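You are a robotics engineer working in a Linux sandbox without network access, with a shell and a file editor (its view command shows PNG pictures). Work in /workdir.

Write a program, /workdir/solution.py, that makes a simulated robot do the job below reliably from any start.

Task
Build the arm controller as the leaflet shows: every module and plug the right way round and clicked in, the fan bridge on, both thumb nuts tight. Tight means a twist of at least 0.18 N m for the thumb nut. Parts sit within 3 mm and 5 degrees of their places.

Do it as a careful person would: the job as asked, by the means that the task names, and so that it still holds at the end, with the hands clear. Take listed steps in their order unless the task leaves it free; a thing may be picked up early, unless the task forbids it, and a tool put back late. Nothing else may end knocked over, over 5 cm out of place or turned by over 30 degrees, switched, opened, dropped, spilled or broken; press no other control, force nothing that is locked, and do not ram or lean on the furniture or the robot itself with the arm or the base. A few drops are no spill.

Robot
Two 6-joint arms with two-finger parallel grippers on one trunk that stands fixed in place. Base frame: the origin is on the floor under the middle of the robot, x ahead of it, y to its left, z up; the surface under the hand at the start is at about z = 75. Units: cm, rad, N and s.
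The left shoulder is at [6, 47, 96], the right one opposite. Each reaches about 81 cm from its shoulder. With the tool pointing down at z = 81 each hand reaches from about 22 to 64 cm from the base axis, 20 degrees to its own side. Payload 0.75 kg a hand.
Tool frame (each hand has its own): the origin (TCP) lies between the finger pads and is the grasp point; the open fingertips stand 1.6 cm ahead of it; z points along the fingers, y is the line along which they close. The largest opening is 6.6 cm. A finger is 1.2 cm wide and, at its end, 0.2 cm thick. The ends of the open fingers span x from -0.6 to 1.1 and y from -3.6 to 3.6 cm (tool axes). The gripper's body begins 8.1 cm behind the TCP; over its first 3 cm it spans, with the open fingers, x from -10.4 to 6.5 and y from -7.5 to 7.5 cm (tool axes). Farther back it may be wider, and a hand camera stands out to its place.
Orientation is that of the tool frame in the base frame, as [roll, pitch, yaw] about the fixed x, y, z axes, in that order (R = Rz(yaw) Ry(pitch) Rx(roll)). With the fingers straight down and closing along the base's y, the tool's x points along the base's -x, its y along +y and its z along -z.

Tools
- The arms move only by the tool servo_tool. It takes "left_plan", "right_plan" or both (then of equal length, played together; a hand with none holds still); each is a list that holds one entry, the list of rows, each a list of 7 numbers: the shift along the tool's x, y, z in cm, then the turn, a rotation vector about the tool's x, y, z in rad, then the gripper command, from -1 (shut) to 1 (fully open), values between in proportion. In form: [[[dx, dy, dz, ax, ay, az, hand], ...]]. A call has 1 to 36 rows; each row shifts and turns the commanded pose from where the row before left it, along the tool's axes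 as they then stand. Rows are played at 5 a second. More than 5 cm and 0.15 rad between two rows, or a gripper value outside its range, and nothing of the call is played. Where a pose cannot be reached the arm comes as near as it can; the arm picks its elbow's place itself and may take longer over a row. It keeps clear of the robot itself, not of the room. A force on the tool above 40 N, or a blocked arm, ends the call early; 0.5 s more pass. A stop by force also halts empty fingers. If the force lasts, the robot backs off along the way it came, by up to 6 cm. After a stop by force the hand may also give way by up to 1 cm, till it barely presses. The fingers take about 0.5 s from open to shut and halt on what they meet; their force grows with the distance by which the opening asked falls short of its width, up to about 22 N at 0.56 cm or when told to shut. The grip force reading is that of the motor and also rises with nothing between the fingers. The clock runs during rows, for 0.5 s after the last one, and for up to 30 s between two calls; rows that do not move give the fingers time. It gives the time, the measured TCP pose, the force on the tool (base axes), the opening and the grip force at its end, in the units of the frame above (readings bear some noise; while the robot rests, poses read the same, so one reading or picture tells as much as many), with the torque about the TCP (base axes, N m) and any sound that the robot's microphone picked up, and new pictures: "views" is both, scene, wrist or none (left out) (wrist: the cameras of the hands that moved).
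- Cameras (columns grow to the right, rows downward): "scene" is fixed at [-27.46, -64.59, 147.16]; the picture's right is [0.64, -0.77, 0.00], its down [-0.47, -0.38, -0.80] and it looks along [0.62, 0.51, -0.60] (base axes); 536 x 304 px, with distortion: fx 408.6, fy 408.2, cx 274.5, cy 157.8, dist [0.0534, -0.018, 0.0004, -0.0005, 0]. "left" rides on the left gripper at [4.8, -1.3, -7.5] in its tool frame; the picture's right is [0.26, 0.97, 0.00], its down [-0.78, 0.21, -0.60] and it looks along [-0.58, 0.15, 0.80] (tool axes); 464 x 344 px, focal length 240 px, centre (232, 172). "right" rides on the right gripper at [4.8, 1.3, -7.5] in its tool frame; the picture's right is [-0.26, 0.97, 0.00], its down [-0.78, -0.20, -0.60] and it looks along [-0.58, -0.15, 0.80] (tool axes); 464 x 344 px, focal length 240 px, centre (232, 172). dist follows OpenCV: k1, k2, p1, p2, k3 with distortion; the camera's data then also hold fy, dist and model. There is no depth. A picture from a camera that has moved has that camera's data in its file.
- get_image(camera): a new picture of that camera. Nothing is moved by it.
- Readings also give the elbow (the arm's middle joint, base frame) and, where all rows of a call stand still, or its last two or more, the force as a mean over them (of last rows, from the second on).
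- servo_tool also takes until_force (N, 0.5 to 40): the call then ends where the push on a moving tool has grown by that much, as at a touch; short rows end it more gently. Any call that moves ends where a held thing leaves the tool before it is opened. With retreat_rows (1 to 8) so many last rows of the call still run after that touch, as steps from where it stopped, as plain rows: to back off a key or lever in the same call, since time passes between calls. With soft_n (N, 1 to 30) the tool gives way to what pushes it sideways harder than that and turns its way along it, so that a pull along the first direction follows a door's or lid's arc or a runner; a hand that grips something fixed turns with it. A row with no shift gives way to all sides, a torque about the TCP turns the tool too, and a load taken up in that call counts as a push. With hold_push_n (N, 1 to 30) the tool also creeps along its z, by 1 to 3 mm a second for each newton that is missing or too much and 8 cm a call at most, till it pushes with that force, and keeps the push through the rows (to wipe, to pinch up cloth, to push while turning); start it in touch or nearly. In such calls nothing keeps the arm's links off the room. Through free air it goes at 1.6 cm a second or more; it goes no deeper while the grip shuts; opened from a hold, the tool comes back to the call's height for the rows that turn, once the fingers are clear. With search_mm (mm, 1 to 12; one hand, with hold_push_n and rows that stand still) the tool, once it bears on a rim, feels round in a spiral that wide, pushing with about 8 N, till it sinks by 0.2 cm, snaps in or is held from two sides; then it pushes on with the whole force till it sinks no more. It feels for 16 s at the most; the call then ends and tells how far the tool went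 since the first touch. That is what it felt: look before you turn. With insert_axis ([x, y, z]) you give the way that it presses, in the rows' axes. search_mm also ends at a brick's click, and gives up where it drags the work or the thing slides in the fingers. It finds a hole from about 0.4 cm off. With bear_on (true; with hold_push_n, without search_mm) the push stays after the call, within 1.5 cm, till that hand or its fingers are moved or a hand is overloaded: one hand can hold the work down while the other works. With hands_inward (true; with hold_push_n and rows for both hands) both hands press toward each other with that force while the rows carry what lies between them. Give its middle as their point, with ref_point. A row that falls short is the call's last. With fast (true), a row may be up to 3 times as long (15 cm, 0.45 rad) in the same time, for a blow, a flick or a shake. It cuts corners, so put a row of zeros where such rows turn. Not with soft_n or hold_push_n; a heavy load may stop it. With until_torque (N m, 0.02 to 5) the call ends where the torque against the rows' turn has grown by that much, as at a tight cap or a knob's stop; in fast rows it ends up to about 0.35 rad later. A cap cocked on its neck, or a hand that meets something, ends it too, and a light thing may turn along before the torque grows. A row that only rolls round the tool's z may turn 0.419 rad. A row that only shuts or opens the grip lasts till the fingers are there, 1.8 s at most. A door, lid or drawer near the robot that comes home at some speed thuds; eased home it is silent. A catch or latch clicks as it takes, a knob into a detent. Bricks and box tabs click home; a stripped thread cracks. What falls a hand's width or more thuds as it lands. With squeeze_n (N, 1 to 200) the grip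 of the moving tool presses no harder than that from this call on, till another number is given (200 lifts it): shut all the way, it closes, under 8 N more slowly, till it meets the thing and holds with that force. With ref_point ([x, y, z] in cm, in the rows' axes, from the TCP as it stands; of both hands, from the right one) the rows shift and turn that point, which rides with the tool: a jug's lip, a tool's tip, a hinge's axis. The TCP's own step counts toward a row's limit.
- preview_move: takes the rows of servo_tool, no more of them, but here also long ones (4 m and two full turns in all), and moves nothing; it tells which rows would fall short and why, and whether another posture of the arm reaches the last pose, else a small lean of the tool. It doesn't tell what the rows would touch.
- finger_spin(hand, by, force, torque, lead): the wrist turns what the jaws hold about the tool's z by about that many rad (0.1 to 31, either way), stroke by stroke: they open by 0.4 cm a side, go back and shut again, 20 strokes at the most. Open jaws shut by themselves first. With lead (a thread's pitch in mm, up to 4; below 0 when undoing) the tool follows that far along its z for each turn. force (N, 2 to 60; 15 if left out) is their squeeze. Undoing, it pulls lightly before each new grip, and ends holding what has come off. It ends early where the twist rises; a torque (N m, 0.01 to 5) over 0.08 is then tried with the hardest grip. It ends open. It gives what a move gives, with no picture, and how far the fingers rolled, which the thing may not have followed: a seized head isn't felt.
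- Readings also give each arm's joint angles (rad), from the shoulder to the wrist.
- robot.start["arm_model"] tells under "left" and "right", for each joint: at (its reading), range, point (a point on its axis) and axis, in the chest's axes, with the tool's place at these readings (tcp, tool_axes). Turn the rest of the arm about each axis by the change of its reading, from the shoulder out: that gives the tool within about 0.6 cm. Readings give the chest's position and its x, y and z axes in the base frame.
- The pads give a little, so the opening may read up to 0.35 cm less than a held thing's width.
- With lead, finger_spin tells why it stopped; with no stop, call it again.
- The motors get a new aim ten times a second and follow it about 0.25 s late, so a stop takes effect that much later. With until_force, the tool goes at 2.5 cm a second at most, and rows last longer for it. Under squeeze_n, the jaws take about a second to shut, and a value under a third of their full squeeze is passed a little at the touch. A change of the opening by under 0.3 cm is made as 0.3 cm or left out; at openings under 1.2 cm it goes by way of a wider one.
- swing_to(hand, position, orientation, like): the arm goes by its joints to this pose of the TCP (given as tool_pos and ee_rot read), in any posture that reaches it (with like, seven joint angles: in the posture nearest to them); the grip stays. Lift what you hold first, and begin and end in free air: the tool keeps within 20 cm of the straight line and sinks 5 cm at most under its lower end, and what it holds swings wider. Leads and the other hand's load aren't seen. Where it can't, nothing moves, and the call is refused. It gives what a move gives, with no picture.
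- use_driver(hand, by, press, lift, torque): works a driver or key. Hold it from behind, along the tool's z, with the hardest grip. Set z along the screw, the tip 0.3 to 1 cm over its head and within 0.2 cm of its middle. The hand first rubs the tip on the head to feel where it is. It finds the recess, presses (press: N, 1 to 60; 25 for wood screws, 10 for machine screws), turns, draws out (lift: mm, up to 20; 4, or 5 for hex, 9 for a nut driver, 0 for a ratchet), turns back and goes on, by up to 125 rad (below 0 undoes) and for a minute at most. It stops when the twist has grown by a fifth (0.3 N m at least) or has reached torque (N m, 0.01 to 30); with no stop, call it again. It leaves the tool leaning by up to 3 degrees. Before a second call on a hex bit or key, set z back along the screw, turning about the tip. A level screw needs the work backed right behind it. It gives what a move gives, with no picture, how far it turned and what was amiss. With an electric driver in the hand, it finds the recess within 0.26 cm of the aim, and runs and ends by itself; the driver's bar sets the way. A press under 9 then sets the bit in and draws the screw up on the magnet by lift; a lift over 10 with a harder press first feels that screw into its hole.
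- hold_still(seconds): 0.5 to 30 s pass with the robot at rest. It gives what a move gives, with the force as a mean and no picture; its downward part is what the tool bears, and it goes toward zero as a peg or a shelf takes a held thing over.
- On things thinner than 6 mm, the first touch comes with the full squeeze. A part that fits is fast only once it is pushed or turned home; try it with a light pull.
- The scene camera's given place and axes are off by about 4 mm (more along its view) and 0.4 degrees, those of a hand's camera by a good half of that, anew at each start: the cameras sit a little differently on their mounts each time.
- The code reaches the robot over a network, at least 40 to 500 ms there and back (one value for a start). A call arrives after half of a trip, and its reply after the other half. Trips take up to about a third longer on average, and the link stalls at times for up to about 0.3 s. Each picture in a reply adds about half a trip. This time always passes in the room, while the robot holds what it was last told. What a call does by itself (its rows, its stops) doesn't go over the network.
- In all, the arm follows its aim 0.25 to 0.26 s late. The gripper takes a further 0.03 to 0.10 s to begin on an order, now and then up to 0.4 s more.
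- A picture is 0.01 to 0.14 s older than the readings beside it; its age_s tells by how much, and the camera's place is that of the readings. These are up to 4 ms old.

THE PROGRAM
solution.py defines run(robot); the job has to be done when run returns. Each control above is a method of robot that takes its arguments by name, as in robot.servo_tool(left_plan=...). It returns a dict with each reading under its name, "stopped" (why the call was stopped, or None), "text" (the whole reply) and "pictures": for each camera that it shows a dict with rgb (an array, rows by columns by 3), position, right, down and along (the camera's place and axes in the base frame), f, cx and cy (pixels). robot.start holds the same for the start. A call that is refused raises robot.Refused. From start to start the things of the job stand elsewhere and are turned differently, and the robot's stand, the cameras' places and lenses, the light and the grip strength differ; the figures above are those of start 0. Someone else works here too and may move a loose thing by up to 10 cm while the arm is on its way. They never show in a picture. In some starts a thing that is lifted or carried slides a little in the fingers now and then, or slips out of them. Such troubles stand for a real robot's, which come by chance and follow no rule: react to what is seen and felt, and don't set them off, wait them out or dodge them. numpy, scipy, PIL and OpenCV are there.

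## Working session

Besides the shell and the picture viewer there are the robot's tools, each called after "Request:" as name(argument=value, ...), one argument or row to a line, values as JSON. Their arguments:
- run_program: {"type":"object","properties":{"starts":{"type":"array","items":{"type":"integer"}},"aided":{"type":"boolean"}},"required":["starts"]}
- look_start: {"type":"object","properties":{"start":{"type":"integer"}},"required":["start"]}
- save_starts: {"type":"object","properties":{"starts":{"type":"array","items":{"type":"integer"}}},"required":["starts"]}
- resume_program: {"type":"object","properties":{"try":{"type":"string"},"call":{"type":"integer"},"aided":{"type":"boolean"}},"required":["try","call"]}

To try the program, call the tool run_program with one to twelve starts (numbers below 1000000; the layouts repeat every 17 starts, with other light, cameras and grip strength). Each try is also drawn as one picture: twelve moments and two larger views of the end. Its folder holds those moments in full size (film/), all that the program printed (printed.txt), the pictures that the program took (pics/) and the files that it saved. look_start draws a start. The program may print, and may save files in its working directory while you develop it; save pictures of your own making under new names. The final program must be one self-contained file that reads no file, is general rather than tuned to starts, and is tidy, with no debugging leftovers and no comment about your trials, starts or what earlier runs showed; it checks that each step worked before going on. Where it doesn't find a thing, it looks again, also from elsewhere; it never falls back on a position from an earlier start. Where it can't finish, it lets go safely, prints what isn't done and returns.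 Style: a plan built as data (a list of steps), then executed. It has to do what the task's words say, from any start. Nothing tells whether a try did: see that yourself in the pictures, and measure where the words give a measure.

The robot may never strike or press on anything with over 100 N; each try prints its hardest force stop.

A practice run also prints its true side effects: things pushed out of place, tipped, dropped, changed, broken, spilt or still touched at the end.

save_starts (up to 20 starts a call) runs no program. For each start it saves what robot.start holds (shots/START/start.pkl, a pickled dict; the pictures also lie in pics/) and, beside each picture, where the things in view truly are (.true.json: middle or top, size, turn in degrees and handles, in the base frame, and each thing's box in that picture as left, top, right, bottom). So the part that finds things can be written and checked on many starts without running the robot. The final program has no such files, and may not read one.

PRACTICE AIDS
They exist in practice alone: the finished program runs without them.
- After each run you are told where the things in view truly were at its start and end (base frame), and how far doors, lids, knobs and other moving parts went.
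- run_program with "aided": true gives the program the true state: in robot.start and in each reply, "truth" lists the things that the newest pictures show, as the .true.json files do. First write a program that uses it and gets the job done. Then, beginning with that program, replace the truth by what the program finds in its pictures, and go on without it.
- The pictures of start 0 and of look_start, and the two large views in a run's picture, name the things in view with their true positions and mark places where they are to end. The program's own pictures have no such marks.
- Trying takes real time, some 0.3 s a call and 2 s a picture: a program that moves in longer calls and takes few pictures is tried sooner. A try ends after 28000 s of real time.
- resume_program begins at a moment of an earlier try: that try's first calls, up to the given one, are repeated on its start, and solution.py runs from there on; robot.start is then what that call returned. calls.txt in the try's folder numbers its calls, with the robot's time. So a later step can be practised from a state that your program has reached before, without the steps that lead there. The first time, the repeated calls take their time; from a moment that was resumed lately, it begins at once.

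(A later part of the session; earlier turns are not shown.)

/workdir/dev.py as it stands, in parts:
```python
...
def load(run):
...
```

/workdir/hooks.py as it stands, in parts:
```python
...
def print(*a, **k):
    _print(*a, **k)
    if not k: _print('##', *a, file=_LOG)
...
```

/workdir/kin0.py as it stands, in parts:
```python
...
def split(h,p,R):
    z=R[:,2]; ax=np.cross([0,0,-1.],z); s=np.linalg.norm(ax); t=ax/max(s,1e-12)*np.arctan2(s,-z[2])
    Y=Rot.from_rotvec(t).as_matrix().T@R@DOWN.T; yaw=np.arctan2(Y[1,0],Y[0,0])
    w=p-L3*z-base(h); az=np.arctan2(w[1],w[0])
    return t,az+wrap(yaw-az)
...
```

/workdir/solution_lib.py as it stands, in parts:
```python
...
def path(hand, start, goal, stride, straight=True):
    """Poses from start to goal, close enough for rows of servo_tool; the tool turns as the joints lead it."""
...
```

Request:
run_program(
  starts=[408,409,410,411,412,413,414,415,416,417,419,424],
)

```text
start 408: the program ran to its end; ended at 1667 s after 1124 calls; force stops 0; side effects: none; picture: runs/046_start408/film.png
truly, at the start (base frame, cm): fan bridge middle [48.2, 5.0, 76.2], turned -90.0 degrees; processor module middle [46.5, 23.0, 76.3], turned -90.0 degrees; regulator module middle [47.5, -9.0, 76.4], turned -90.0 degrees; relay middle [47.5, -16.0, 76.6], turned -90.0 degrees; driver module middle [40.0, 18.5, 76.5], turned -90.0 degrees; driver module middle [40.0, 25.5, 76.5], turned -90.0 degrees; driver module middle [33.5, 18.5, 76.5], turned -90.0 degrees; terminal plug middle [33.0, -8.5, 76.5], turned -90.0 degrees; terminal plug middle [33.0, -15.5, 76.5], turned -90.0 degrees; thumb nut middle [40.2, -8.5, 76.1], turned -90.0 degrees; thumb nut middle [40.2, -15.5, 76.1], turned -90.0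 degrees; controller board middle [37.7, 5.0, 78.4], turned -90.0 degrees; antistatic work tray middle [40.5, 5.0, 75.5], turned -90.0 degrees; table tennis ball middle [68.7, -18.0, 81.6], turned -90.0 degrees; controller leaflet middle [44.8, -45.0, 88.3], turned -100.0 degrees; small plastic cup middle [68.7, -18.0, 77.4], turned -90.0 degrees
truly, at the end (base frame, cm): fan bridge middle [38.5, 4.9, 80.8], turned -90.0 degrees; processor module middle [40.2, 8.6, 78.1], turned -90.0 degrees; relay middle [41.3, -1.6, 78.3], turned -89.0 degrees; driver module middle [35.1, 10.3, 78.2], turned -90.0 degrees; driver module middle [35.1, 6.6, 78.2], turned -89.0 degrees; driver module middle [35.1, 2.9, 78.2], turned -89.0 degrees; terminal plug middle [36.9, -0.7, 78.2], turned -89.0 degrees; terminal plug middle [33.4, -1.3, 78.2], turned -89.0 degrees; thumb nut middle [38.4, 12.8, 81.1], turned -20.0 degrees; thumb nut middle [38.5, -2.9, 81.1], turned -26.0 degrees; controller leaflet middle [44.8, -45.0, 88.3], turned -100.0 degrees; motor power cord middle [61.3, 24.2, 75.8]; motor power adapter middle [69.7, 44.4, 79.9], turned -90.0 degrees; ball tray middle [66.0, -49.0, 76.4], turned -90.0 degrees; controller board middle [37.6, 5.0, 78.4], turned -90.0 degrees
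truly, parts that move: bench power switch turns from -10 (shut) to 10 (open) degrees: 10 at the start, 10 to 10 on the way, 10 at the end
the controller is built

start 409: the program ran to its end; ended at 1463 s after 1112 calls; force stops 0; side effects: none; picture: runs/046_start409/film.png
truly, at the start (base frame, cm): fan bridge middle [53.2, 10.0, 76.2], turned -90.0 degrees; processor module middle [51.5, 28.0, 76.3], turned -90.0 degrees; regulator module middle [52.5, -4.0, 76.4], turned -90.0 degrees; relay middle [52.5, -11.0, 76.6], turned -90.0 degrees; driver module middle [45.0, 23.5, 76.5], turned -90.0 degrees; driver module middle [45.0, 30.5, 76.5], turned -90.0 degrees; driver module middle [38.5, 23.5, 76.5], turned -90.0 degrees; terminal plug middle [38.0, -3.5, 76.5], turned -90.0 degrees; terminal plug middle [38.0, -10.5, 76.5], turned -90.0 degrees; thumb nut middle [45.2, -3.5, 76.1], turned -90.0 degrees; thumb nut middle [45.2, -10.5, 76.1], turned -90.0 degrees; controller board middle [42.7, 10.0, 78.4], turned -90.0 degrees; antistatic work tray middle [45.5, 10.0, 75.5], turned -90.0 degrees; motor power cord middle [66.3, 29.2, 75.8]; barrel power plug middle [67.0, 9.7, 76.1], turned -124.0 degrees
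truly, at the end (base frame, cm): fan bridge middle [43.1, 9.7, 80.8], turned -92.0 degrees; relay middle [45.7, 3.1, 78.3], turned -91.0 degrees; driver module middle [39.9, 15.3, 78.2], turned -92.0 degrees; driver module middle [39.8, 11.6, 78.2], turned -92.0 degrees; driver module middle [39.7, 7.9, 78.2], turned -92.0 degrees; terminal plug middle [41.3, 4.2, 78.2], turned -92.0 degrees; terminal plug middle [37.8, 3.7, 78.2], turned -93.0 degrees; thumb nut middle [43.3, 17.6, 81.1], turned -93.0 degrees; thumb nut middle [42.8, 2.0, 81.1], turned 152.0 degrees; controller leaflet middle [50.0, -41.8, 88.3], turned -93.0 degrees; motor power cord middle [66.3, 29.2, 75.8]; controller board middle [42.3, 9.8, 78.4], turned -92.0 degrees; antistatic work tray middle [45.6, 10.0, 75.5], turned -90.0 degrees; bench power switch middle [67.5, 50.0, 78.1], turned to 10.0 degrees (shut -10.0, open 10.0)
truly, parts that move: bench power switch turns from -10 (shut) to 10 (open) degrees: 10 at the start, 10 to 10 on the way, 10 at the end
the controller is built

start 410: the program ran to its end; ended at 1541 s after 1128 calls; force stops 0; side effects: none; picture: runs/046_start410/film.png
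truly, at the start (base frame, cm): fan bridge middle [48.2, 5.0, 76.2], turned -90.0 degrees; processor module middle [46.5, 23.0, 76.3], turned -90.0 degrees; regulator module middle [47.5, -9.0, 76.4], turned -90.0 degrees; relay middle [47.5, -16.0, 76.6], turned -90.0 degrees; driver module middle [40.0, 18.5, 76.5], turned -90.0 degrees; driver module middle [40.0, 25.5, 76.5], turned -90.0 degrees; driver module middle [33.5, 18.5, 76.5], turned -90.0 degrees; terminal plug middle [33.0, -8.5, 76.5], turned -90.0 degrees; terminal plug middle [33.0, -15.5, 76.5], turned -90.0 degrees; thumb nut middle [40.2, -8.5, 76.1], turned -90.0 degrees; thumb nut middle [40.2, -15.5, 76.1], turned -90.0 degrees; controller board middle [37.7, 5.0, 78.4], turned -90.0 degrees; antistatic work tray middle [40.5, 5.0, 75.5], turned -90.0 degrees; motor power cord middle [61.3, 24.2, 75.8]; barrel power plug middle [62.0, 4.7, 76.1], turned -124.0 degrees; barrel power jack middle [64.6, 2.9, 76.0], turned -124.0 degrees
truly, at the end (base frame, cm): fan bridge middle [38.3, 4.8, 80.8], turned -91.0 degrees; processor module middle [40.2, 8.5, 78.1], turned -91.0 degrees; driver module middle [35.1, 10.3, 78.2], turned -91.0 degrees; driver module middle [35.0, 6.6, 78.2], turned -91.0 degrees; driver module middle [35.0, 2.9, 78.2], turned -90.0 degrees; terminal plug middle [36.6, -0.7, 78.2], turned -91.0 degrees; terminal plug middle [33.1, -1.2, 78.2], turned -91.0 degrees; thumb nut middle [38.4, 12.7, 81.1], turned -16.0 degrees; thumb nut middle [38.2, -2.9, 81.1], turned -28.0 degrees; controller leaflet middle [42.1, -44.3, 88.3], turned -101.0 degrees; table tennis ball middle [68.7, -18.0, 81.6], turned -90.0 degrees; motor power cord middle [61.3, 24.2, 75.8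]; motor power adapter middle [69.7, 44.4, 79.9], turned -90.0 degrees; table tennis ball middle [66.5, -44.5, 77.4], turned -90.0 degrees; small plastic cup middle [68.7, -18.0, 77.4], turned -90.0 degrees; table tennis ball middle [64.8, -53.0, 77.4], turned -90.0 degrees
the controller is built

start 411: the program ran to its end; ended at 1818 s after 1048 calls; force stops 0; side effects: none; picture: runs/046_start411/film.png
truly, at the start (base frame, cm): fan bridge middle [43.2, 5.0, 76.2], turned -90.0 degrees; processor module middle [41.5, 23.0, 76.3], turned -90.0 degrees; regulator module middle [42.5, -9.0, 76.4], turned -90.0 degrees; relay middle [42.5, -16.0, 76.6], turned -90.0 degrees; driver module middle [35.0, 18.5, 76.5], turned -90.0 degrees; driver module middle [35.0, 25.5, 76.5], turned -90.0 degrees; driver module middle [28.5, 18.5, 76.5], turned -90.0 degrees; terminal plug middle [28.0, -8.5, 76.5], turned -90.0 degrees; terminal plug middle [28.0, -15.5, 76.5], turned -90.0 degrees; thumb nut middle [35.2, -8.5, 76.1], turned -90.0 degrees; thumb nut middle [35.2, -15.5, 76.1], turned -90.0 degrees; controller board middle [32.7, 5.0, 78.4], turned -90.0 degrees; antistatic work tray middle [35.5, 5.0, 75.5], turned -90.0 degrees; motor power cord middle [56.3, 24.2, 75.8]; barrel power plug middle [57.0, 4.7, 76.1], turned -124.0 degrees; barrel power jack middle [59.6, 2.9, 76.0], turned -124.0 degrees
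truly, at the end (base frame, cm): fan bridge middle [33.5, 4.8, 80.8], turned -90.0 degrees; processor module middle [35.2, 8.6, 78.1], turned -89.0 degrees; relay middle [36.3, -1.6, 78.3], turned -90.0 degrees; driver module middle [30.1, 10.3, 78.2], turned -90.0 degrees; driver module middle [30.2, 6.6, 78.2], turned -90.0 degrees; driver module middle [30.2, 2.9, 78.2], turned -89.0 degrees; terminal plug middle [31.9, -0.7, 78.2], turned -90.0 degrees; terminal plug middle [28.4, -1.3, 78.2], turned -89.0 degrees; thumb nut middle [33.4, 12.8, 81.1], turned -71.0 degrees; thumb nut middle [33.5, -2.9, 81.1], turned -16.0 degrees; controller leaflet middle [43.9, -44.9, 88.3], turned -99.0 degrees; bench power switch middle [57.5, 45.0, 78.1], turned to 10.0 degrees (shut -10.0, open 10.0); table tennis ball middle [63.7, -18.0, 81.6], turned -90.0 degrees; motor power cord middle [56.3, 24.2, 75.8]; motor power adapter middle [64.7, 44.4, 79.9], turned -90.0 degrees; small plastic cup middle [63.7, -18.0, 77.4], turned -90.0 degrees
truly, parts that move: bench power switch turns from -10 (shut) to 10 (open) degrees: 10 at the start, 10 to 10 on the way, 10 at the end
the controller is built

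start 412: the program ran to its end; ended at 1843 s after 1388 calls; force stops 0; side effects: none; picture: runs/046_start412/film.png
truly, at the start (base frame, cm): fan bridge middle [53.2, 10.0, 76.2], turned -90.0 degrees; processor module middle [51.5, 28.0, 76.3], turned -90.0 degrees; regulator module middle [52.5, -4.0, 76.4], turned -90.0 degrees; relay middle [52.5, -11.0, 76.6], turned -90.0 degrees; driver module middle [45.0, 23.5, 76.5], turned -90.0 degrees; driver module middle [45.0, 30.5, 76.5], turned -90.0 degrees; driver module middle [38.5, 23.5, 76.5], turned -90.0 degrees; terminal plug middle [38.0, -3.5, 76.5], turned -90.0 degrees; terminal plug middle [38.0, -10.5, 76.5], turned -90.0 degrees; thumb nut middle [45.2, -3.5, 76.1], turned -90.0 degrees; thumb nut middle [45.2, -10.5, 76.1], turned -90.0 degrees; controller board middle [42.7, 10.0, 78.4], turned -90.0 degrees; antistatic work tray middle [45.5, 10.0, 75.5], turned -90.0 degrees; motor power cord middle [66.3, 29.2, 75.8]
truly, at the end (base frame, cm): fan bridge middle [43.1, 10.2, 80.8], turned -91.0 degrees; relay middle [45.8, 3.4, 78.3], turned -91.0 degrees; driver module middle [40.0, 15.6, 78.2], turned -91.0 degrees; driver module middle [39.9, 11.9, 78.2], turned -91.0 degrees; driver module middle [39.8, 8.2, 78.2], turned -91.0 degrees; terminal plug middle [41.4, 4.5, 78.2], turned -92.0 degrees; terminal plug middle [37.9, 4.0, 78.2], turned -92.0 degrees; thumb nut middle [43.3, 17.9, 81.1], turned 17.0 degrees; thumb nut middle [43.0, 2.3, 81.1], turned -157.0 degrees; controller leaflet middle [50.2, -40.6, 88.3], turned -97.0 degrees; motor power cord middle [66.3, 29.2, 75.8]; controller board middle [42.3, 10.1, 78.4], turned -91.0 degrees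; antistatic work tray middle [45.5, 10.0, 75.5], turned -90.0 degrees
setback: the relay does not go in
the controller is built

start 413: the program ran to its end; ended at 1283 s after 971 calls; force stops 0; side effects: none; picture: runs/046_start413/film.png
truly, at the start (base frame, cm): fan bridge middle [38.2, 10.0, 76.2], turned -90.0 degrees; processor module middle [36.5, 28.0, 76.3], turned -90.0 degrees; regulator module middle [37.5, -4.0, 76.4], turned -90.0 degrees; relay middle [37.5, -11.0, 76.6], turned -90.0 degrees; driver module middle [30.0, 23.5, 76.5], turned -90.0 degrees; driver module middle [30.0, 30.5, 76.5], turned -90.0 degrees; driver module middle [23.5, 23.5, 76.5], turned -90.0 degrees; terminal plug middle [23.0, -3.5, 76.5], turned -90.0 degrees; terminal plug middle [23.0, -10.5, 76.5], turned -90.0 degrees; thumb nut middle [30.2, -3.5, 76.1], turned -90.0 degrees; thumb nut middle [30.2, -10.5, 76.1], turned -90.0 degrees; controller board middle [27.7, 10.0, 78.4], turned -90.0 degrees; antistatic work tray middle [30.5, 10.0, 75.5], turned -90.0 degrees; table tennis ball middle [58.7, -13.0, 81.6], turned -90.0 degrees; taped wire joint middle [54.1, 4.6, 75.5], turned -104.0 degrees; small plastic cup middle [58.7, -13.0, 77.4], turned -90.0 degrees
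truly, at the end (base frame, cm): fan bridge middle [28.6, 9.9, 80.8], turned -90.0 degrees; processor module middle [30.4, 13.5, 78.1], turned -90.0 degrees; driver module middle [25.3, 15.3, 78.2], turned -90.0 degrees; driver module middle [25.2, 11.6, 78.2], turned -90.0 degrees; driver module middle [25.2, 7.9, 78.2], turned -90.0 degrees; terminal plug middle [26.9, 4.3, 78.2], turned -90.0 degrees; terminal plug middle [23.4, 3.7, 78.2], turned -90.0 degrees; thumb nut middle [28.6, 17.8, 81.1], turned -104.0 degrees; thumb nut middle [28.5, 2.1, 81.1], turned 18.0 degrees; controller leaflet middle [37.6, -39.3, 88.3], turned -98.0 degrees; motor power cord middle [51.3, 29.2, 75.8]; table tennis ball middle [56.5, -39.5, 77.4], turned -90.0 degrees; motor power adapter middle [59.7, 49.4, 79.9], turned -90.0 degrees; table tennis ball middle [58.7, -13.0, 81.6], turned -90.0 degrees; table tennis ball middle [54.8, -48.0, 77.4], turned -90.0 degrees; ball tray middle [56.0, -44.0, 76.4], turned -90.0 degrees
truly, parts that move: bench power switch turns from -10 (shut) to 10 (open) degrees: 10 at the start, 10 to 10 on the way, 10 at the end; tool box clasp turns from 0 (shut) to 80 (open) degrees: 0 at the start, 0 to 0 on the way, 0 at the end
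the controller is built

start 414: the program ran to its end; ended at 1624 s after 964 calls; force stops 0; side effects: none; picture: runs/046_start414/film.png
truly, at the start (base frame, cm): fan bridge middle [43.2, 20.0, 76.2], turned -90.0 degrees; processor module middle [41.5, 38.0, 76.3], turned -90.0 degrees; regulator module middle [42.5, 6.0, 76.4], turned -90.0 degrees; relay middle [42.5, -1.0, 76.6], turned -90.0 degrees; driver module middle [35.0, 33.5, 76.5], turned -90.0 degrees; driver module middle [35.0, 40.5, 76.5], turned -90.0 degrees; driver module middle [28.5, 33.5, 76.5], turned -90.0 degrees; terminal plug middle [28.0, 6.5, 76.5], turned -90.0 degrees; terminal plug middle [28.0, -0.5, 76.5], turned -90.0 degrees; thumb nut middle [35.2, 6.5, 76.1], turned -90.0 degrees; thumb nut middle [35.2, -0.5, 76.1], turned -90.0 degrees; controller board middle [32.7, 20.0, 78.4], turned -90.0 degrees; antistatic work tray middle [35.5, 20.0, 75.5], turned -90.0 degrees; motor power cord middle [56.3, 39.2, 75.8]; controller leaflet middle [39.5, -29.5, 88.3], turned -101.0 degrees; barrel power plug middle [57.0, 19.7, 76.1], turned -124.0 degrees
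truly, at the end (base frame, cm): fan bridge middle [33.6, 19.8, 80.8], turned -90.0 degrees; processor module middle [35.3, 23.5, 78.1], turned -90.0 degrees; relay middle [36.3, 13.3, 78.3], turned -91.0 degrees; driver module middle [30.2, 25.3, 78.2], turned -90.0 degrees; driver module middle [30.2, 21.6, 78.2], turned -90.0 degrees; driver module middle [30.2, 17.9, 78.2], turned -90.0 degrees; terminal plug middle [31.9, 14.3, 78.2], turned -90.0 degrees; terminal plug middle [28.4, 13.7, 78.2], turned -90.0 degrees; thumb nut middle [33.5, 27.8, 81.1], turned -104.0 degrees; thumb nut middle [33.5, 12.1, 81.1], turned 169.0 degrees; controller leaflet middle [39.5, -29.5, 88.3], turned -101.0 degrees; table tennis ball middle [59.8, -38.0, 77.4], turned -90.0 degrees; motor power cord middle [56.3, 39.2, 75.8]; table tennis ball middle [61.5, -29.5, 77.4], turned -90.0 degrees; controller board middle [32.7, 19.9, 78.4], turned -90.0 degrees; antistatic work tray middle [35.5, 19.9, 75.5], turned -90.0 degrees
the controller is built

start 415: the program ran to its end; ended at 1329 s after 1003 calls; force stops 0; side effects: none; picture: runs/046_start415/film.png
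truly, at the start (base frame, cm): fan bridge middle [43.2, 15.0, 76.2], turned -90.0 degrees; processor module middle [41.5, 33.0, 76.3], turned -90.0 degrees; regulator module middle [42.5, 1.0, 76.4], turned -90.0 degrees; relay middle [42.5, -6.0, 76.6], turned -90.0 degrees; driver module middle [35.0, 28.5, 76.5], turned -90.0 degrees; driver module middle [35.0, 35.5, 76.5], turned -90.0 degrees; driver module middle [28.5, 28.5, 76.5], turned -90.0 degrees; terminal plug middle [28.0, 1.5, 76.5], turned -90.0 degrees; terminal plug middle [28.0, -5.5, 76.5], turned -90.0 degrees; thumb nut middle [35.2, 1.5, 76.1], turned -90.0 degrees; thumb nut middle [35.2, -5.5, 76.1], turned -90.0 degrees; controller board middle [32.7, 15.0, 78.4], turned -90.0 degrees; antistatic work tray middle [35.5, 15.0, 75.5], turned -90.0 degrees; table tennis ball middle [63.7, -8.0, 81.6], turned -90.0 degrees; taped wire joint middle [59.1, 9.6, 75.5], turned -104.0 degrees; barrel power plug middle [57.0, 14.7, 76.1], turned -124.0 degrees
truly, at the end (base frame, cm): fan bridge middle [33.0, 15.2, 80.8], turned -88.0 degrees; processor module middle [34.7, 18.8, 78.1], turned -89.0 degrees; regulator module middle [35.0, 13.0, 78.1], turned -88.0 degrees; relay middle [36.1, 8.7, 78.3], turned -90.0 degrees; driver module middle [29.6, 20.4, 78.2], turned -88.0 degrees; driver module middle [29.7, 16.7, 78.2], turned -89.0 degrees; driver module middle [29.9, 13.0, 78.2], turned -88.0 degrees; terminal plug middle [31.7, 9.5, 78.2], turned -89.0 degrees; terminal plug middle [28.2, 8.8, 78.2], turned -88.0 degrees; thumb nut middle [32.8, 23.0, 81.1], turned -105.0 degrees; thumb nut middle [33.4, 7.3, 81.1], turned -95.0 degrees; controller leaflet middle [43.5, -34.2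, 88.3], turned -102.0 degrees; motor power cord middle [56.3, 34.2, 75.8]; controller board middle [32.3, 15.1, 78.4], turned -88.0 degrees; ball tray middle [61.0, -39.0, 76.4], turned -90.0 degrees; antistatic work tray middle [35.5, 15.0, 75.5], turned -90.0 degrees
the controller is built

start 416: the program ran to its end; ended at 1645 s after 1019 calls; force stops 0; side effects: none; picture: runs/046_start416/film.png
truly, at the start (base frame, cm): fan bridge middle [48.2, 10.0, 76.2], turned -90.0 degrees; processor module middle [46.5, 28.0, 76.3], turned -90.0 degrees; regulator module middle [47.5, -4.0, 76.4], turned -90.0 degrees; relay middle [47.5, -11.0, 76.6], turned -90.0 degrees; driver module middle [40.0, 23.5, 76.5], turned -90.0 degrees; driver module middle [40.0, 30.5, 76.5], turned -90.0 degrees; driver module middle [33.5, 23.5, 76.5], turned -90.0 degrees; terminal plug middle [33.0, -3.5, 76.5], turned -90.0 degrees; terminal plug middle [33.0, -10.5, 76.5], turned -90.0 degrees; thumb nut middle [40.2, -3.5, 76.1], turned -90.0 degrees; thumb nut middle [40.2, -10.5, 76.1], turned -90.0 degrees; controller board middle [37.7, 10.0, 78.4], turned -90.0 degrees; antistatic work tray middle [40.5, 10.0, 75.5], turned -90.0 degrees; controller leaflet middle [45.5, -40.5, 88.3], turned -97.0 degrees; table tennis ball middle [68.7, -13.0, 81.6], turned -90.0 degrees; motor power cord middle [61.3, 29.2, 75.8]
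truly, at the end (base frame, cm): fan bridge middle [38.4, 10.0, 80.8], turned -89.0 degrees; processor module middle [40.1, 13.7, 78.1], turned -90.0 degrees; driver module middle [35.0, 15.5, 78.2], turned -89.0 degrees; driver module middle [35.0, 11.8, 78.2], turned -89.0 degrees; driver module middle [35.0, 8.1, 78.2], turned -89.0 degrees; terminal plug middle [36.8, 4.5, 78.2], turned -90.0 degrees; terminal plug middle [33.3, 3.8, 78.2], turned -90.0 degrees; thumb nut middle [38.2, 17.9, 81.1], turned -65.0 degrees; thumb nut middle [38.4, 2.3, 81.1], turned -19.0 degrees; controller leaflet middle [45.5, -40.5, 88.3], turned -97.0 degrees; motor power cord middle [61.3, 29.2, 75.8]; controller board middle [37.5, 10.1, 78.4], turned -89.0 degrees; antistatic work tray middle [40.5, 10.0, 75.5], turned -90.0 degrees; ball tray middle [66.0, -44.0, 76.4], turned -90.0 degrees; motor power adapter middle [69.7, 49.4, 79.9], turned -90.0 degrees; barrel power plug middle [62.0, 9.7, 76.1], turned -124.0 degrees
the controller is built

start 417: the program ran to its end; ended at 1403 s after 990 calls; force stops 0; side effects: none; picture: runs/046_start417/film.png
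truly, at the start (base frame, cm): fan bridge middle [43.2, 10.0, 76.2], turned -90.0 degrees; processor module middle [41.5, 28.0, 76.3], turned -90.0 degrees; regulator module middle [42.5, -4.0, 76.4], turned -90.0 degrees; relay middle [42.5, -11.0, 76.6], turned -90.0 degrees; driver module middle [35.0, 23.5, 76.5], turned -90.0 degrees; driver module middle [35.0, 30.5, 76.5], turned -90.0 degrees; driver module middle [28.5, 23.5, 76.5], turned -90.0 degrees; terminal plug middle [28.0, -3.5, 76.5], turned -90.0 degrees; terminal plug middle [28.0, -10.5, 76.5], turned -90.0 degrees; thumb nut middle [35.2, -3.5, 76.1], turned -90.0 degrees; thumb nut middle [35.2, -10.5, 76.1], turned -90.0 degrees; controller board middle [32.7, 10.0, 78.4], turned -90.0 degrees; antistatic work tray middle [35.5, 10.0, 75.5], turned -90.0 degrees; controller leaflet middle [43.5, -39.2, 88.3], turned -102.0 degrees; table tennis ball middle [63.7, -13.0, 81.6], turned -90.0 degrees; small plastic cup middle [63.7, -13.0, 77.4], turned -90.0 degrees
truly, at the end (base frame, cm): fan bridge middle [33.6, 9.9, 80.8], turned -90.0 degrees; processor module middle [35.4, 13.6, 78.1], turned -90.0 degrees; driver module middle [30.3, 15.4, 78.2], turned -89.0 degrees; driver module middle [30.2, 11.7, 78.2], turned -90.0 degrees; driver module middle [30.2, 8.0, 78.2], turned -90.0 degrees; terminal plug middle [31.9, 4.4, 78.2], turned -90.0 degrees; terminal plug middle [28.4, 3.8, 78.2], turned -90.0 degrees; thumb nut middle [33.6, 17.8, 81.1], turned 61.0 degrees; thumb nut middle [33.5, 2.1, 81.1], turned 20.0 degrees; controller leaflet middle [43.5, -39.2, 88.3], turned -102.0 degrees; motor power cord middle [56.3, 29.2, 75.8]; table tennis ball middle [61.5, -39.5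, 77.4], turned -90.0 degrees; ball tray middle [61.0, -44.0, 76.4], turned -90.0 degrees; table tennis ball middle [63.7, -13.0, 81.6], turned -90.0 degrees; controller board middle [32.7, 10.0, 78.4], turned -90.0 degrees; antistatic work tray middle [35.5, 10.0, 75.5], turned -90.0 degrees
the controller is built

start 419: the program ran to its end; ended at 1390 s after 1005 calls; force stops 0; side effects: none; picture: runs/046_start419/film.png
truly, at the start (base frame, cm): fan bridge middle [48.2, 10.0, 76.2], turned -90.0 degrees; processor module middle [46.5, 28.0, 76.3], turned -90.0 degrees; regulator module middle [47.5, -4.0, 76.4], turned -90.0 degrees; relay middle [47.5, -11.0, 76.6], turned -90.0 degrees; driver module middle [40.0, 23.5, 76.5], turned -90.0 degrees; driver module middle [40.0, 30.5, 76.5], turned -90.0 degrees; driver module middle [33.5, 23.5, 76.5], turned -90.0 degrees; terminal plug middle [33.0, -3.5, 76.5], turned -90.0 degrees; terminal plug middle [33.0, -10.5, 76.5], turned -90.0 degrees; thumb nut middle [40.2, -3.5, 76.1], turned -90.0 degrees; thumb nut middle [40.2, -10.5, 76.1], turned -90.0 degrees; controller board middle [37.7, 10.0, 78.4], turned -90.0 degrees; antistatic work tray middle [40.5, 10.0, 75.5], turned -90.0 degrees; motor power cord middle [61.3, 29.2, 75.8]; barrel power plug middle [62.0, 9.7, 76.1], turned -124.0 degrees; controller leaflet middle [48.4, -39.2, 88.3], turned -102.0 degrees
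truly, at the end (base frame, cm): fan bridge middle [38.4, 9.9, 80.8], turned -90.0 degrees; processor module middle [40.3, 13.4, 78.1], turned -91.0 degrees; driver module middle [35.2, 15.3, 78.2], turned -91.0 degrees; driver module middle [35.2, 11.6, 78.2], turned -91.0 degrees; driver module middle [35.1, 7.9, 78.2], turned -91.0 degrees; terminal plug middle [36.8, 4.3, 78.2], turned -91.0 degrees; terminal plug middle [33.3, 3.7, 78.2], turned -91.0 degrees; thumb nut middle [38.5, 17.7, 81.1], turned -110.0 degrees; thumb nut middle [38.4, 2.0, 81.1], turned -40.0 degrees; controller leaflet middle [48.4, -39.2, 88.3], turned -102.0 degrees; motor power cord middle [61.3, 29.2, 75.8]; controller board middle [37.7, 9.8, 78.4], turned -91.0 degrees; antistatic work tray middle [40.5, 10.0, 75.5], turned -90.0 degrees; motor power adapter middle [69.7, 49.4, 79.9], turned -90.0 degrees; table tennis ball middle [68.7, -13.0, 81.6], turned -90.0 degrees; barrel power plug middle [62.0, 9.7, 76.1], turned -124.0 degrees
the controller is built

start 424: the program ran to its end; ended at 1846 s after 1118 calls; force stops 0; side effects: none; picture: runs/046_start424/film.png
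truly, at the start (base frame, cm): fan bridge middle [53.2, 5.0, 76.2], turned -90.0 degrees; processor module middle [51.5, 23.0, 76.3], turned -90.0 degrees; regulator module middle [52.5, -9.0, 76.4], turned -90.0 degrees; relay middle [52.5, -16.0, 76.6], turned -90.0 degrees; driver module middle [45.0, 18.5, 76.5], turned -90.0 degrees; driver module middle [45.0, 25.5, 76.5], turned -90.0 degrees; driver module middle [38.5, 18.5, 76.5], turned -90.0 degrees; terminal plug middle [38.0, -8.5, 76.5], turned -90.0 degrees; terminal plug middle [38.0, -15.5, 76.5], turned -90.0 degrees; thumb nut middle [45.2, -8.5, 76.1], turned -90.0 degrees; thumb nut middle [45.2, -15.5, 76.1], turned -90.0 degrees; controller board middle [42.7, 5.0, 78.4], turned -90.0 degrees; antistatic work tray middle [45.5, 5.0, 75.5], turned -90.0 degrees; motor power cord middle [66.3, 24.2, 75.8]; barrel power plug middle [67.0, 4.7, 76.1], turned -124.0 degrees
truly, at the end (base frame, cm): fan bridge middle [43.3, 4.9, 80.8], turned -91.0 degrees; processor module middle [45.1, 8.5, 78.1], turned -91.0 degrees; regulator module middle [45.0, 2.7, 78.1], turned -90.0 degrees; relay middle [45.9, -1.7, 78.3], turned -92.0 degrees; driver module middle [40.0, 10.4, 78.2], turned -91.0 degrees; driver module middle [40.0, 6.7, 78.2], turned -91.0 degrees; driver module middle [39.9, 3.0, 78.2], turned -91.0 degrees; terminal plug middle [41.6, -0.6, 78.2], turned -91.0 degrees; terminal plug middle [38.0, -1.2, 78.2], turned -91.0 degrees; thumb nut middle [43.4, 12.8, 81.1], turned -13.0 degrees; thumb nut middle [43.1, -2.9, 81.1], turned -26.0 degrees; controller leaflet middle [53.4, -44.2, 88.3], turned -102.0 degrees; motor power cord middle [66.3, 24.2, 75.8]; table tennis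 ball middle [73.7, -18.0, 81.6], turned -90.0 degrees; controller board middle [42.5, 5.0, 78.4], turned -91.0 degrees; motor power adapter middle [74.7, 44.4, 79.9], turned -90.0 degrees
truly, parts that move: bench power switch turns from -10 (shut) to 10 (open) degrees: 10 at the start, 10 to 10 on the way, 10 at the end
the controller is built
```

```bash
cd /workdir && md5sum solution.py final_v2.py && wc -l solution.py && python3 -c "import ast;ast.parse(open('solution.py').read());print('ok')" && ls -d runs/046* && ls runs/046_start412 runs/046_start412/film && grep -nE "open\(|truth|imwrite|pickle|np\.(save|load)" solution.py; for d in runs/046*; do echo "== $d"; tail -n 4 $d/printed.txt; done
```

```text
64d9d3a717efc3fa8b7a1158d31aace5  solution.py
64d9d3a717efc3fa8b7a1158d31aace5  final_v2.py
1975 solution.py
ok
runs/046_start408
runs/046_start409
runs/046_start410
runs/046_start411
runs/046_start412
runs/046_start413
runs/046_start414
runs/046_start415
runs/046_start416
runs/046_start417
runs/046_start419
runs/046_start424
runs/046_start412:
calls.txt
film
film.png
pics
printed.txt
solution.py

runs/046_start412/film:
00_0s.png
01_65s.png
02_116s.png
03_163s.png
04_252s.png
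05_418s.png
06_653s.png
07_849s.png
08_1046s.png
09_1221s.png
10_1507s.png
11_1843s.png
== runs/046_start408
the controller is built
== runs/046_start409
the controller is built
== runs/046_start410
the controller is built
== runs/046_start411
the controller is built
== runs/046_start412
setback: the relay does not go in
the controller is built
== runs/046_start413
the controller is built
== runs/046_start414
the controller is built
== runs/046_start415
the controller is built
== runs/046_start416
the controller is built
== runs/046_start417
the controller is built
== runs/046_start419
the controller is built
== runs/046_start424
the controller is built
```

View /workdir/runs/046_start412/film.png

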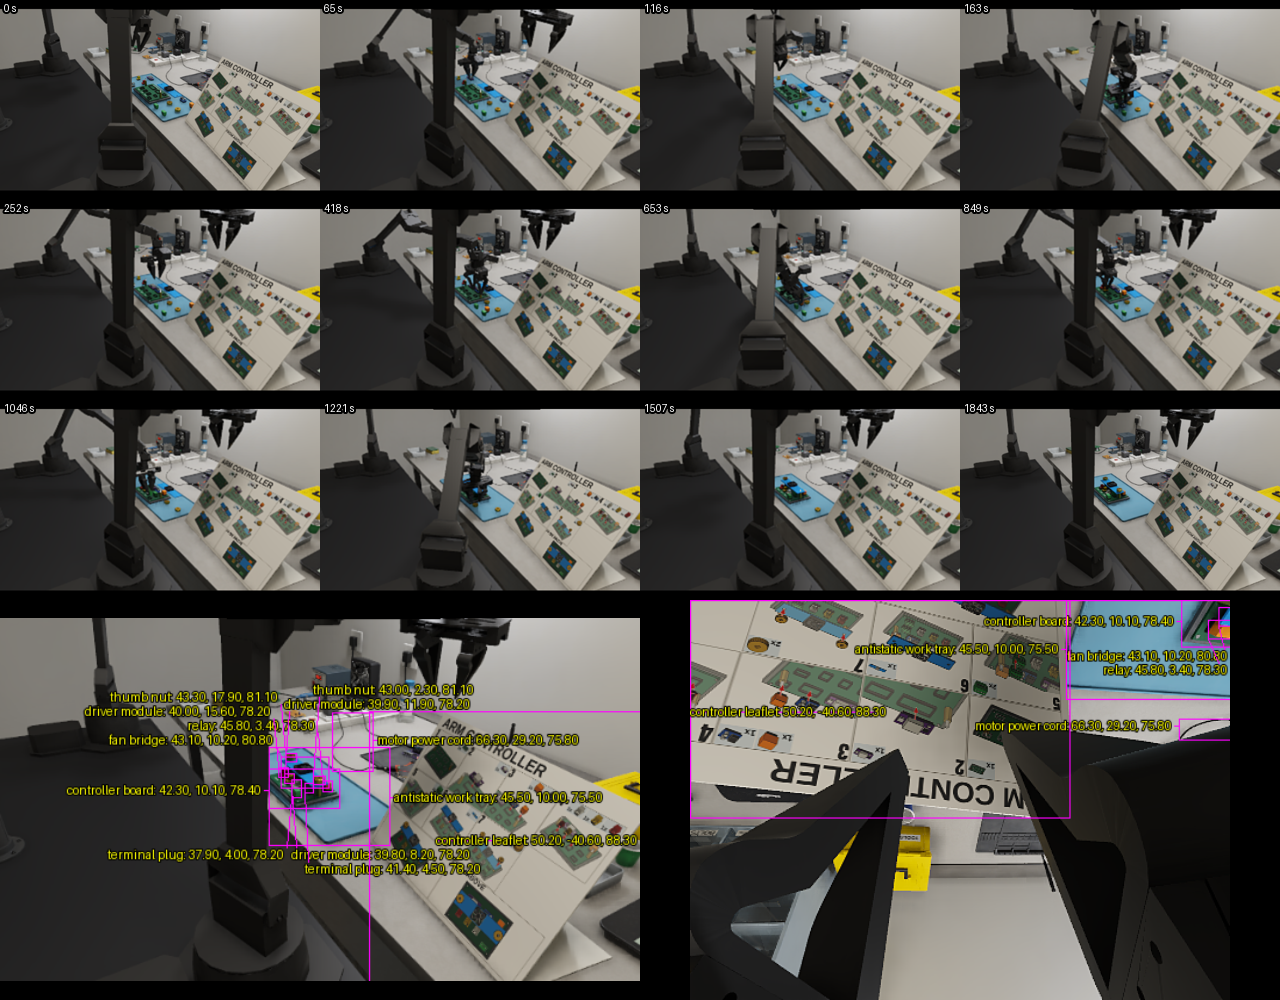

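```bash
cd /workdir && ls runs/046_start412/pics | wc -l && ls runs/046_start412/pics | tail -n 20 && head -n 8 runs/046_start412/calls.txt | cut -c1-200 && grep -n "finger_spin" runs/046_start412/calls.txt | cut -c1-220; grep -nE "^def |^class |^PLAN|^[A-Z_]+ = \[" solution.py | tail -n 60
```

```text
240
870_left.json
870_left.png
875_left.json
875_left.png
903_left.json
903_left.png
908_left.json
908_left.png
912_left.json
912_left.png
935_left.json
935_left.png
938_left.json
938_left.png
977_left.json
977_left.png
983_right.json
983_right.png
986_right.json
986_right.png
1 2.9 s servo_tool
2 5.9 s servo_tool
3 8.7 s servo_tool
4 8.7 s get_image
5 11.8 s servo_tool
6 11.8 s get_image
7 14.9 s servo_tool
8 15.0 s get_image
511:def matches(view, others, movers, reach, halo=3):
527:def search(view, others, movers, origin, doubt):
542:def locate(view, others, movers, origin, doubt, scales=(2.0, 1.2, 0.7, 0.7)):
546:def tint(colours):
552:def appraise(view, others, body):
567:def oddness(view, bodies, window=None):
577:def explained(view, others, body):
587:def oddest_point(scenes, points):
596:def odd_spots(view, bodies):
604:def camera_offset(views):
646:def about_y(angle):
651:def about_z(angle):
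656:def tool_pose(hand, q):
663:def joint_angles(hand, pose):
674:def path(hand, start, goal, stride, straight=True):
689:def rows_along(poses):
701:class Setback(Exception):
705:class Calibration:
767:class HandView(View):
778:class Arm:
991:class Thing:
1037:def gap(points, thing):
1044:class Relief:
1077:def patches(view, mask, height):
1085:def outline(points):
1091:def judge(view, others, body, doubt, halo=3):
1100:def guesses(view, others, kind, place, tumbled, lean=(0, 0)):
1115:def settle(scenes, kind, place):
1135:class Bench:
1460:def upright_grips(part):
1467:def level_grips(part, middle, size, tilts):
1480:def waist_grips(part):
1484:def top_grips(part):
1493:def uprightness(pose):
1498:def topple(part, pose):
1504:def best_posture(part, hold):
1514:class Planner:
1621:GRASP_DOUBTS = [spreads(0.06, 0.05, 0.04, 0.012, 0.01, 0.02),             # as it was taken,
1631:def check_way_round(bench, view, part):
1639:def take_hold(bench, part, hold):
1678:def look_in_hand(bench, arm, wary=False):
1689:def let_go(arm, play=RELEASE_PLAY, height=0.3):
1700:def lay_down(bench, arm, spot):
1713:def fetch(bench, name, seats):
1732:def enter(bench, arm, seat, rim, marks):
1762:def inspect(bench, arm, part, seat, doubt):
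1773:def push_on_top(bench, arm, part):
1793:def mend_latches(bench, arm):
1804:def look_over_kit(bench):
1808:def plug_in(bench, name, socket):
1830:def lay_on_studs(bench, name):
1843:def fix_on_stud(bench, nut, stud):
1848:def hold_nut_on_stud(bench, name, stud):
1873:def take_nut_anew(bench, arm, stud):
1887:def screw_on(bench, name, stud):
1910:PLAN = [
1927:def free_hands(bench):
1950:def draw_back(bench):
1955:def carry_out(bench, action, arguments):
1968:def run(robot):
```

```bash
cd /workdir && sed -n 1760,1975p solution.py; ls runs/046_start412/pics | grep png | sort -n | tr '\n' ' '; python3 - <<'E'
import json,glob
f=sorted(glob.glob('/workdir/runs/046_start412/pics/*.json'))[50]
print(f, json.load(open(f)))
E
```

```text
def inspect(bench, arm, part, seat, doubt):
    """Look at a part on the board and fix it there. Returns its offset from the seat."""
    view = bench.look(arm)
    seen = judge(view, bench.bodies(view, [part]), Body(part.shape, bench.board.pose @ seat), doubt)
    if seen.score < STILL_THERE:
        part.lose()
        raise Setback(f'the {part.name} is not to be seen in its place')
    part.put(seen.pose, bench.calibration)
    return offset(part.local, seat)


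def push_on_top(bench, arm, part):
    """Press a part that stands in its socket with the shut fingertips, which point straight down if the arm has the reach."""
    point = apply(part.pose, (*part.kind.grips[0][0][:2], part.shape.high[2]))
    goal = shift(*point) @ turn(z=heading(arm.pose @ POINTING_DOWN)) @ POINTING_DOWN @ shift(*-FINGERTIP)
    if not arm.reaches_well(goal):
        goal = frame(point, arm.pose[:3, :3]) @ shift(*-FINGERTIP)
    arm.rise(goal[2, 3] + 2.0 - arm.pose[2, 3])
    arm.jaws(0.0)
    arm.approach(shift(z=2.0) @ goal)
    bench.look(arm)
    arm.approach(shift(z=0.6) @ goal)
    arm.clicked = False
    arm.ease(goal, [FINGERTIP], 0.0, 0.6, 0.1)
    arm.press(FINGERTIP_PUSH)
    arm.relax()
    arm.withdraw(arm.pose, 0.4)
    bench.calibration.board_was_touched()
    return arm.clicked


def mend_latches(bench, arm):
    """For each latch that was heard to let go, press the nearest parts till one of them clicks again."""
    for _ in range(3):
        if arm.pops:
            place = arm.pops.pop()
            near = [part for part in bench.fitted() if gap(place[None], part) < 4]
            any(push_on_top(bench, arm, part) for part in sorted(near, key=lambda part: gap(place[None], part)))


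# ---------------------------------------------------------------- the steps

def look_over_kit(bench):
    bench.survey()


def plug_in(bench, name, socket):
    """The click tells that a part is home; a picture tells that it sits square, but its height only roughly."""
    x, y, size_x, size_y = SOCKETS[socket]
    arm, seat = fetch(bench, name, [shift(x, y, PCB_TOP)])
    part = arm.load
    enter(bench, arm, seat, SOCKET_TOP - PCB_TOP, [(0, -size_y / 2, 0), (0, size_y / 2, 0)])
    arm.press(GRIP_PUSH)
    let_go(arm)
    arm.rise(2.0)
    doubt = spreads(0.05, 0.05, 0.3, 0.03, 0.03, 0.03)
    aside, up, angle = inspect(bench, arm, part, seat, doubt)
    clicked = arm.clicked
    if not clicked or up > 0.35:
        clicked |= push_on_top(bench, arm, part)
        arm.rise(2.0)
        aside, up, angle = inspect(bench, arm, part, seat, doubt)
    mend_latches(bench, arm)
    if not clicked or aside > 0.25 or up > 0.5 or angle > 0.09:
        part.put(part.pose)
        raise Setback(f'the {name} has not clicked home')


def lay_on_studs(bench, name):
    studs = np.array(list(STUDS.values()))
    arm, seat = fetch(bench, name, [shift(*studs.mean(0), POST_TOP)])
    part = arm.load
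    enter(bench, arm, seat, STUD_TOP - POST_TOP, np.c_[studs - studs.mean(0), (0, 0)])
    let_go(arm)
    arm.rise(3.0)
    aside, up, angle = inspect(bench, arm, part, seat, spreads(0.15, 0.15, 0.4, 0.03, 0.03, 0.02))
    if aside > 0.25 or up > 0.3 or angle > 0.05:
        part.put(part.pose)
        raise Setback(f'the {name} does not lie flat on its posts')


def fix_on_stud(bench, nut, stud):
    height = np.clip((inverse(bench.board.pose) @ nut.pose)[2, 3], NUT_HOME, NUT_START)
    nut.put(bench.board.pose @ shift(*stud, height), bench.calibration)


def hold_nut_on_stud(bench, name, stud):
    """Take hold of the nut that is on a stud already, or else set one on it. Returns the hand."""
    seats = [shift(*stud, NUT_START) @ turn(z=yaw) for yaw in np.arange(8) * np.pi / 4]
    for _ in range(3):
        bench.survey()
        for nut in bench.things():
            if nut.name == name and nut.upright and offset(nut.pose, bench.board.pose @ seats[0])[0] < 1:
                fix_on_stud(bench, nut, stud)
                planner = Planner(bench, nut)
                hold = min(planner.holds, key=lambda hold: planner.seat_strain(hold, nut.local))
                if take_hold(bench, nut, hold):
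                    return hold.arm
    arm, seat = fetch(bench, name, seats)
    nut = arm.load
    enter(bench, arm, seat, STUD_TOP - NUT_START, [(0, 0, 0)])
    arm.clicked = False
    arm.press(10.0)
    if offset(inverse(bench.board.pose) @ nut.pose, seat)[1] < NUT_HOME - NUT_START + 0.1:
        nut.doubtful = True
        arm.relax()
        arm.withdraw(arm.pose, 1.0)
        raise Setback(f'the {name} drops down the stud, and so is the wrong way up')
    return arm


def take_nut_anew(bench, arm, stud):
    """Let go, roll the hand back well over the bridge and take the nut again. Returns its axis' place in the hand."""
    nut = arm.load
    let_go(arm, 2.2, -0.5)
    arm.unroll(-ROLL_LIMIT)
    bench.calibration.board_was_touched()
    inspect(bench, arm, nut, shift(*stud, np.clip(nut.local[2, 3], NUT_HOME, NUT_START)), NUT_DOUBT)
    goal = nut.pose @ shift(*nut.kind.grips[0][0]) @ turn(z=heading(inverse(nut.pose) @ arm.pose @ POINTING_DOWN))
    arm.centre(goal @ POINTING_DOWN @ shift(z=-FINGERTIP[2]), (0, 0, FINGERTIP[2]))
    arm.load = nut
    arm.jaws(0.0)
    return (inverse(arm.pose) @ nut.pose)[:3, 3]


def screw_on(bench, name, stud):
    arm = hold_nut_on_stud(bench, name, STUDS[stud])
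    nut = arm.load
    axis = nut.local[:3, 3]
    fix_on_stud(bench, nut, STUDS[stud])
    for stroke in range(14):
        if stroke < 2 or nut.local[2, 3] > NUT_START - 0.1:
            arm.clicked = False
            arm.press(10.0)
        stopped = arm.roll(ROLL_LIMIT - arm.angles[5], axis, until_torque=0.14)
        axis = take_nut_anew(bench, arm, STUDS[stud])
        if stopped and nut.local[2, 3] < NUT_HOME + 0.35:
            if arm.wring(axis, TIGHT_TWIST):
                let_go(arm)
                arm.rise(2.0)
                inspect(bench, arm, nut, shift(*STUDS[stud], NUT_HOME), NUT_DOUBT)
                return
            axis = take_nut_anew(bench, arm, STUDS[stud])
    raise Setback(f'the {name} does not come tight')


# ---------------------------------------------------------------- the job

PLAN = [
    ('looking over the kit', look_over_kit),
    ('the processor', plug_in, 'processor', 'processor'),
    ('the regulator', plug_in, 'regulator', 'regulator'),
    ('the relay', plug_in, 'relay', 'relay'),
    ('the BASE driver', plug_in, 'red driver', 'BASE'),
    ('the LIFT driver', plug_in, 'yellow driver', 'LIFT'),
    ('the GRIP driver', plug_in, 'white driver', 'GRIP'),
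    ('the inner terminal plug', plug_in, 'terminal plug', 'inner terminal'),
    ('the outer terminal plug', plug_in, 'terminal plug', 'outer terminal'),
    ('the fan bridge', lay_on_studs, 'fan bridge'),
    ('the first thumb nut', screw_on, 'thumb nut', 'first stud'),
    ('the second thumb nut', screw_on, 'thumb nut', 'second stud'),
]
ATTEMPTS = 6


def free_hands(bench):
    """Lay down or let go what a hand still holds, and lift the hand clear."""
    for arm in bench.arms:
        part = arm.load
        if part and arm.width < 0.4:
            arm.load = None
            if part.carrier is arm:
                part.lose()
        elif part and part.carrier is arm:
            arm.relax()
            if bench.board.doubtful:
                bench.find_board()
            route = Planner(bench, part).put_aside(Hold(arm, inverse(part.local), arm.width))
            if route.spot is None:
                raise Setback(f'there is no room to lay the {part.name} down')
            lay_down(bench, arm, route.spot)
        elif part:
            let_go(arm)
        if not arm.parked:
            arm.relax()
            arm.rise(TRANSIT_HEIGHT - arm.pose[2, 3])


def draw_back(bench):
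    for arm in bench.arms:
        bench.park(arm)


def carry_out(bench, action, arguments):
    for attempt in range(ATTEMPTS):
        try:
            if attempt or any(arm.load for arm in bench.arms):
                free_hands(bench)
            action(bench, *arguments)
            return True
        except Setback as setback:
            print(f'setback: {setback}')
            bench.calibration.board_was_touched(0.6)
    return False


def run(robot):
    bench = Bench(robot)
    to_do = list(PLAN)
    while to_do and carry_out(bench, to_do[0][1], to_do[0][2:]):
        to_do.pop(0)
    if not carry_out(bench, draw_back, ()):
        to_do.append(('drawing the hands back',))
    print('not done: ' + ', '.join(step[0] for step in to_do) if to_do else 'the controller is built')
000_left.png 000_right.png 000_scene.png 005_left.png 008_left.png 010_left.png 013_left.png 015_left.png 018_left.png 020_left.png 025_left.png 030_left.png 049_left.png 052_left.png 081_left.png 089_right.png 091_right.png 094_right.png 099_right.png 103_right.png 111_right.png 150_left.png 155_left.png 179_left.png 182_left.png 211_left.png 222_right.png 225_right.png 244_right.png 275_left.png 279_left.png 283_left.png 286_left.png 288_left.png 292_left.png 297_left.png 304_right.png 308_right.png 314_right.png 317_right.png 339_right.png 342_right.png 396_right.png 400_right.png 417_right.png 419_right.png 441_right.png 445_right.png 477_right.png 481_right.png 508_right.png 546_left.png 551_left.png 570_left.png 573_left.png 597_left.png 601_left.png 603_left.png 622_left.png 624_left.png 649_left.png 653_left.png 656_left.png 678_left.png 680_left.png 706_left.png 710_left.png 712_left.png 735_left.png 737_left.png 756_left.png 760_left.png 790_left.png 794_left.png 796_left.png 816_left.png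 819_left.png 846_left.png 850_left.png 852_left.png 870_left.png 875_left.png 903_left.png 908_left.png 912_left.png 935_left.png 938_left.png 977_left.png 983_right.png 986_right.png 1001_right.png 1030_left.png 1032_left.png 1050_left.png 1054_left.png 1077_left.png 1102_left.png 1122_left.png 1138_left.png 1151_left.png 1167_left.png 1183_left.png 1195_left.png 1220_left.png 1227_right.png 1230_right.png 1246_right.png 1281_left.png 1286_left.png 1306_left.png 1308_left.png 1332_left.png 1348_left.png 1363_left.png 1380_left.png 1395_left.png 1408_left.png 1421_left.png 1433_left.png 1451_left.png /workdir/runs/046_start412/pics/1451_left.json {'position': [44.38, -2.55, 92.97], 'right': [-0.9308, -0.3653, 0.0092], 'down': [-0.294, 0.7635, 0.5749], 'along': [-0.2172, 0.5324, -0.8182], 'f': 239.7, 'cx': 232.0, 'cy': 172.0, 'age_s': 0.041}
```

```bash
cd /workdir && python3 - <<'E'
import glob,os,cv2,numpy as np
tiles=[]
for d in sorted(glob.glob('runs/046_start*')):
    fs=sorted([f for f in glob.glob(d+'/pics/*.png') if 'scene' not in f], key=lambda f:int(os.path.basename(f).split('_')[0]))
    st=[]
    for f in fs:
        im=cv2.imread(f); h=cv2.cvtColor(im,cv2.COLOR_BGR2HSV)
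        blue=((h[...,0]>98)&(h[...,0]<118)&(h[...,1]>170)&(h[...,2]>60))[90:260,130:340].mean()
        green=((h[...,0]>45)&(h[...,0]<90)&(h[...,1]>90)).mean()
        st.append((blue,green))
    st=np.array(st)
    n=len(fs)
    big=[i for i in range(int(n*0.55),n) if st[i,0]>0.10]
    k=big[0] if big else n-1
    c=[i for i in range(max(0,k-6),k) if st[i,1]>0.08]
    i=c[-1] if c else k-1
    im=cv2.imread(fs[i]); cv2.putText(im,d[-3:]+' '+os.path.basename(fs[i]),(4,16),0,0.55,(0,255,255),2)
    tiles.append(im); print(d,n,k,i,os.path.basename(fs[i]))
for j in range(2):
    t=tiles[6*j:6*j+6]
    cv2.imwrite(f'/tmp/prebridge{j}.png',np.vstack([np.hstack(t[:3]),np.hstack(t[3:])]))
E
```

```text
runs/046_start408 104 66 60 562_right.png
runs/046_start409 102 63 62 642_left.png
runs/046_start410 99 88 87 1022_right.png
runs/046_start411 96 62 61 624_right.png
runs/046_start412 119 82 80 875_left.png
runs/046_start413 93 62 61 602_right.png
runs/046_start414 89 58 56 554_left.png
runs/046_start415 86 52 50 518_left.png
runs/046_start416 93 59 57 558_left.png
runs/046_start417 91 80 79 883_right.png
runs/046_start419 92 81 80 893_right.png
runs/046_start424 127 94 93 702_left.png
```

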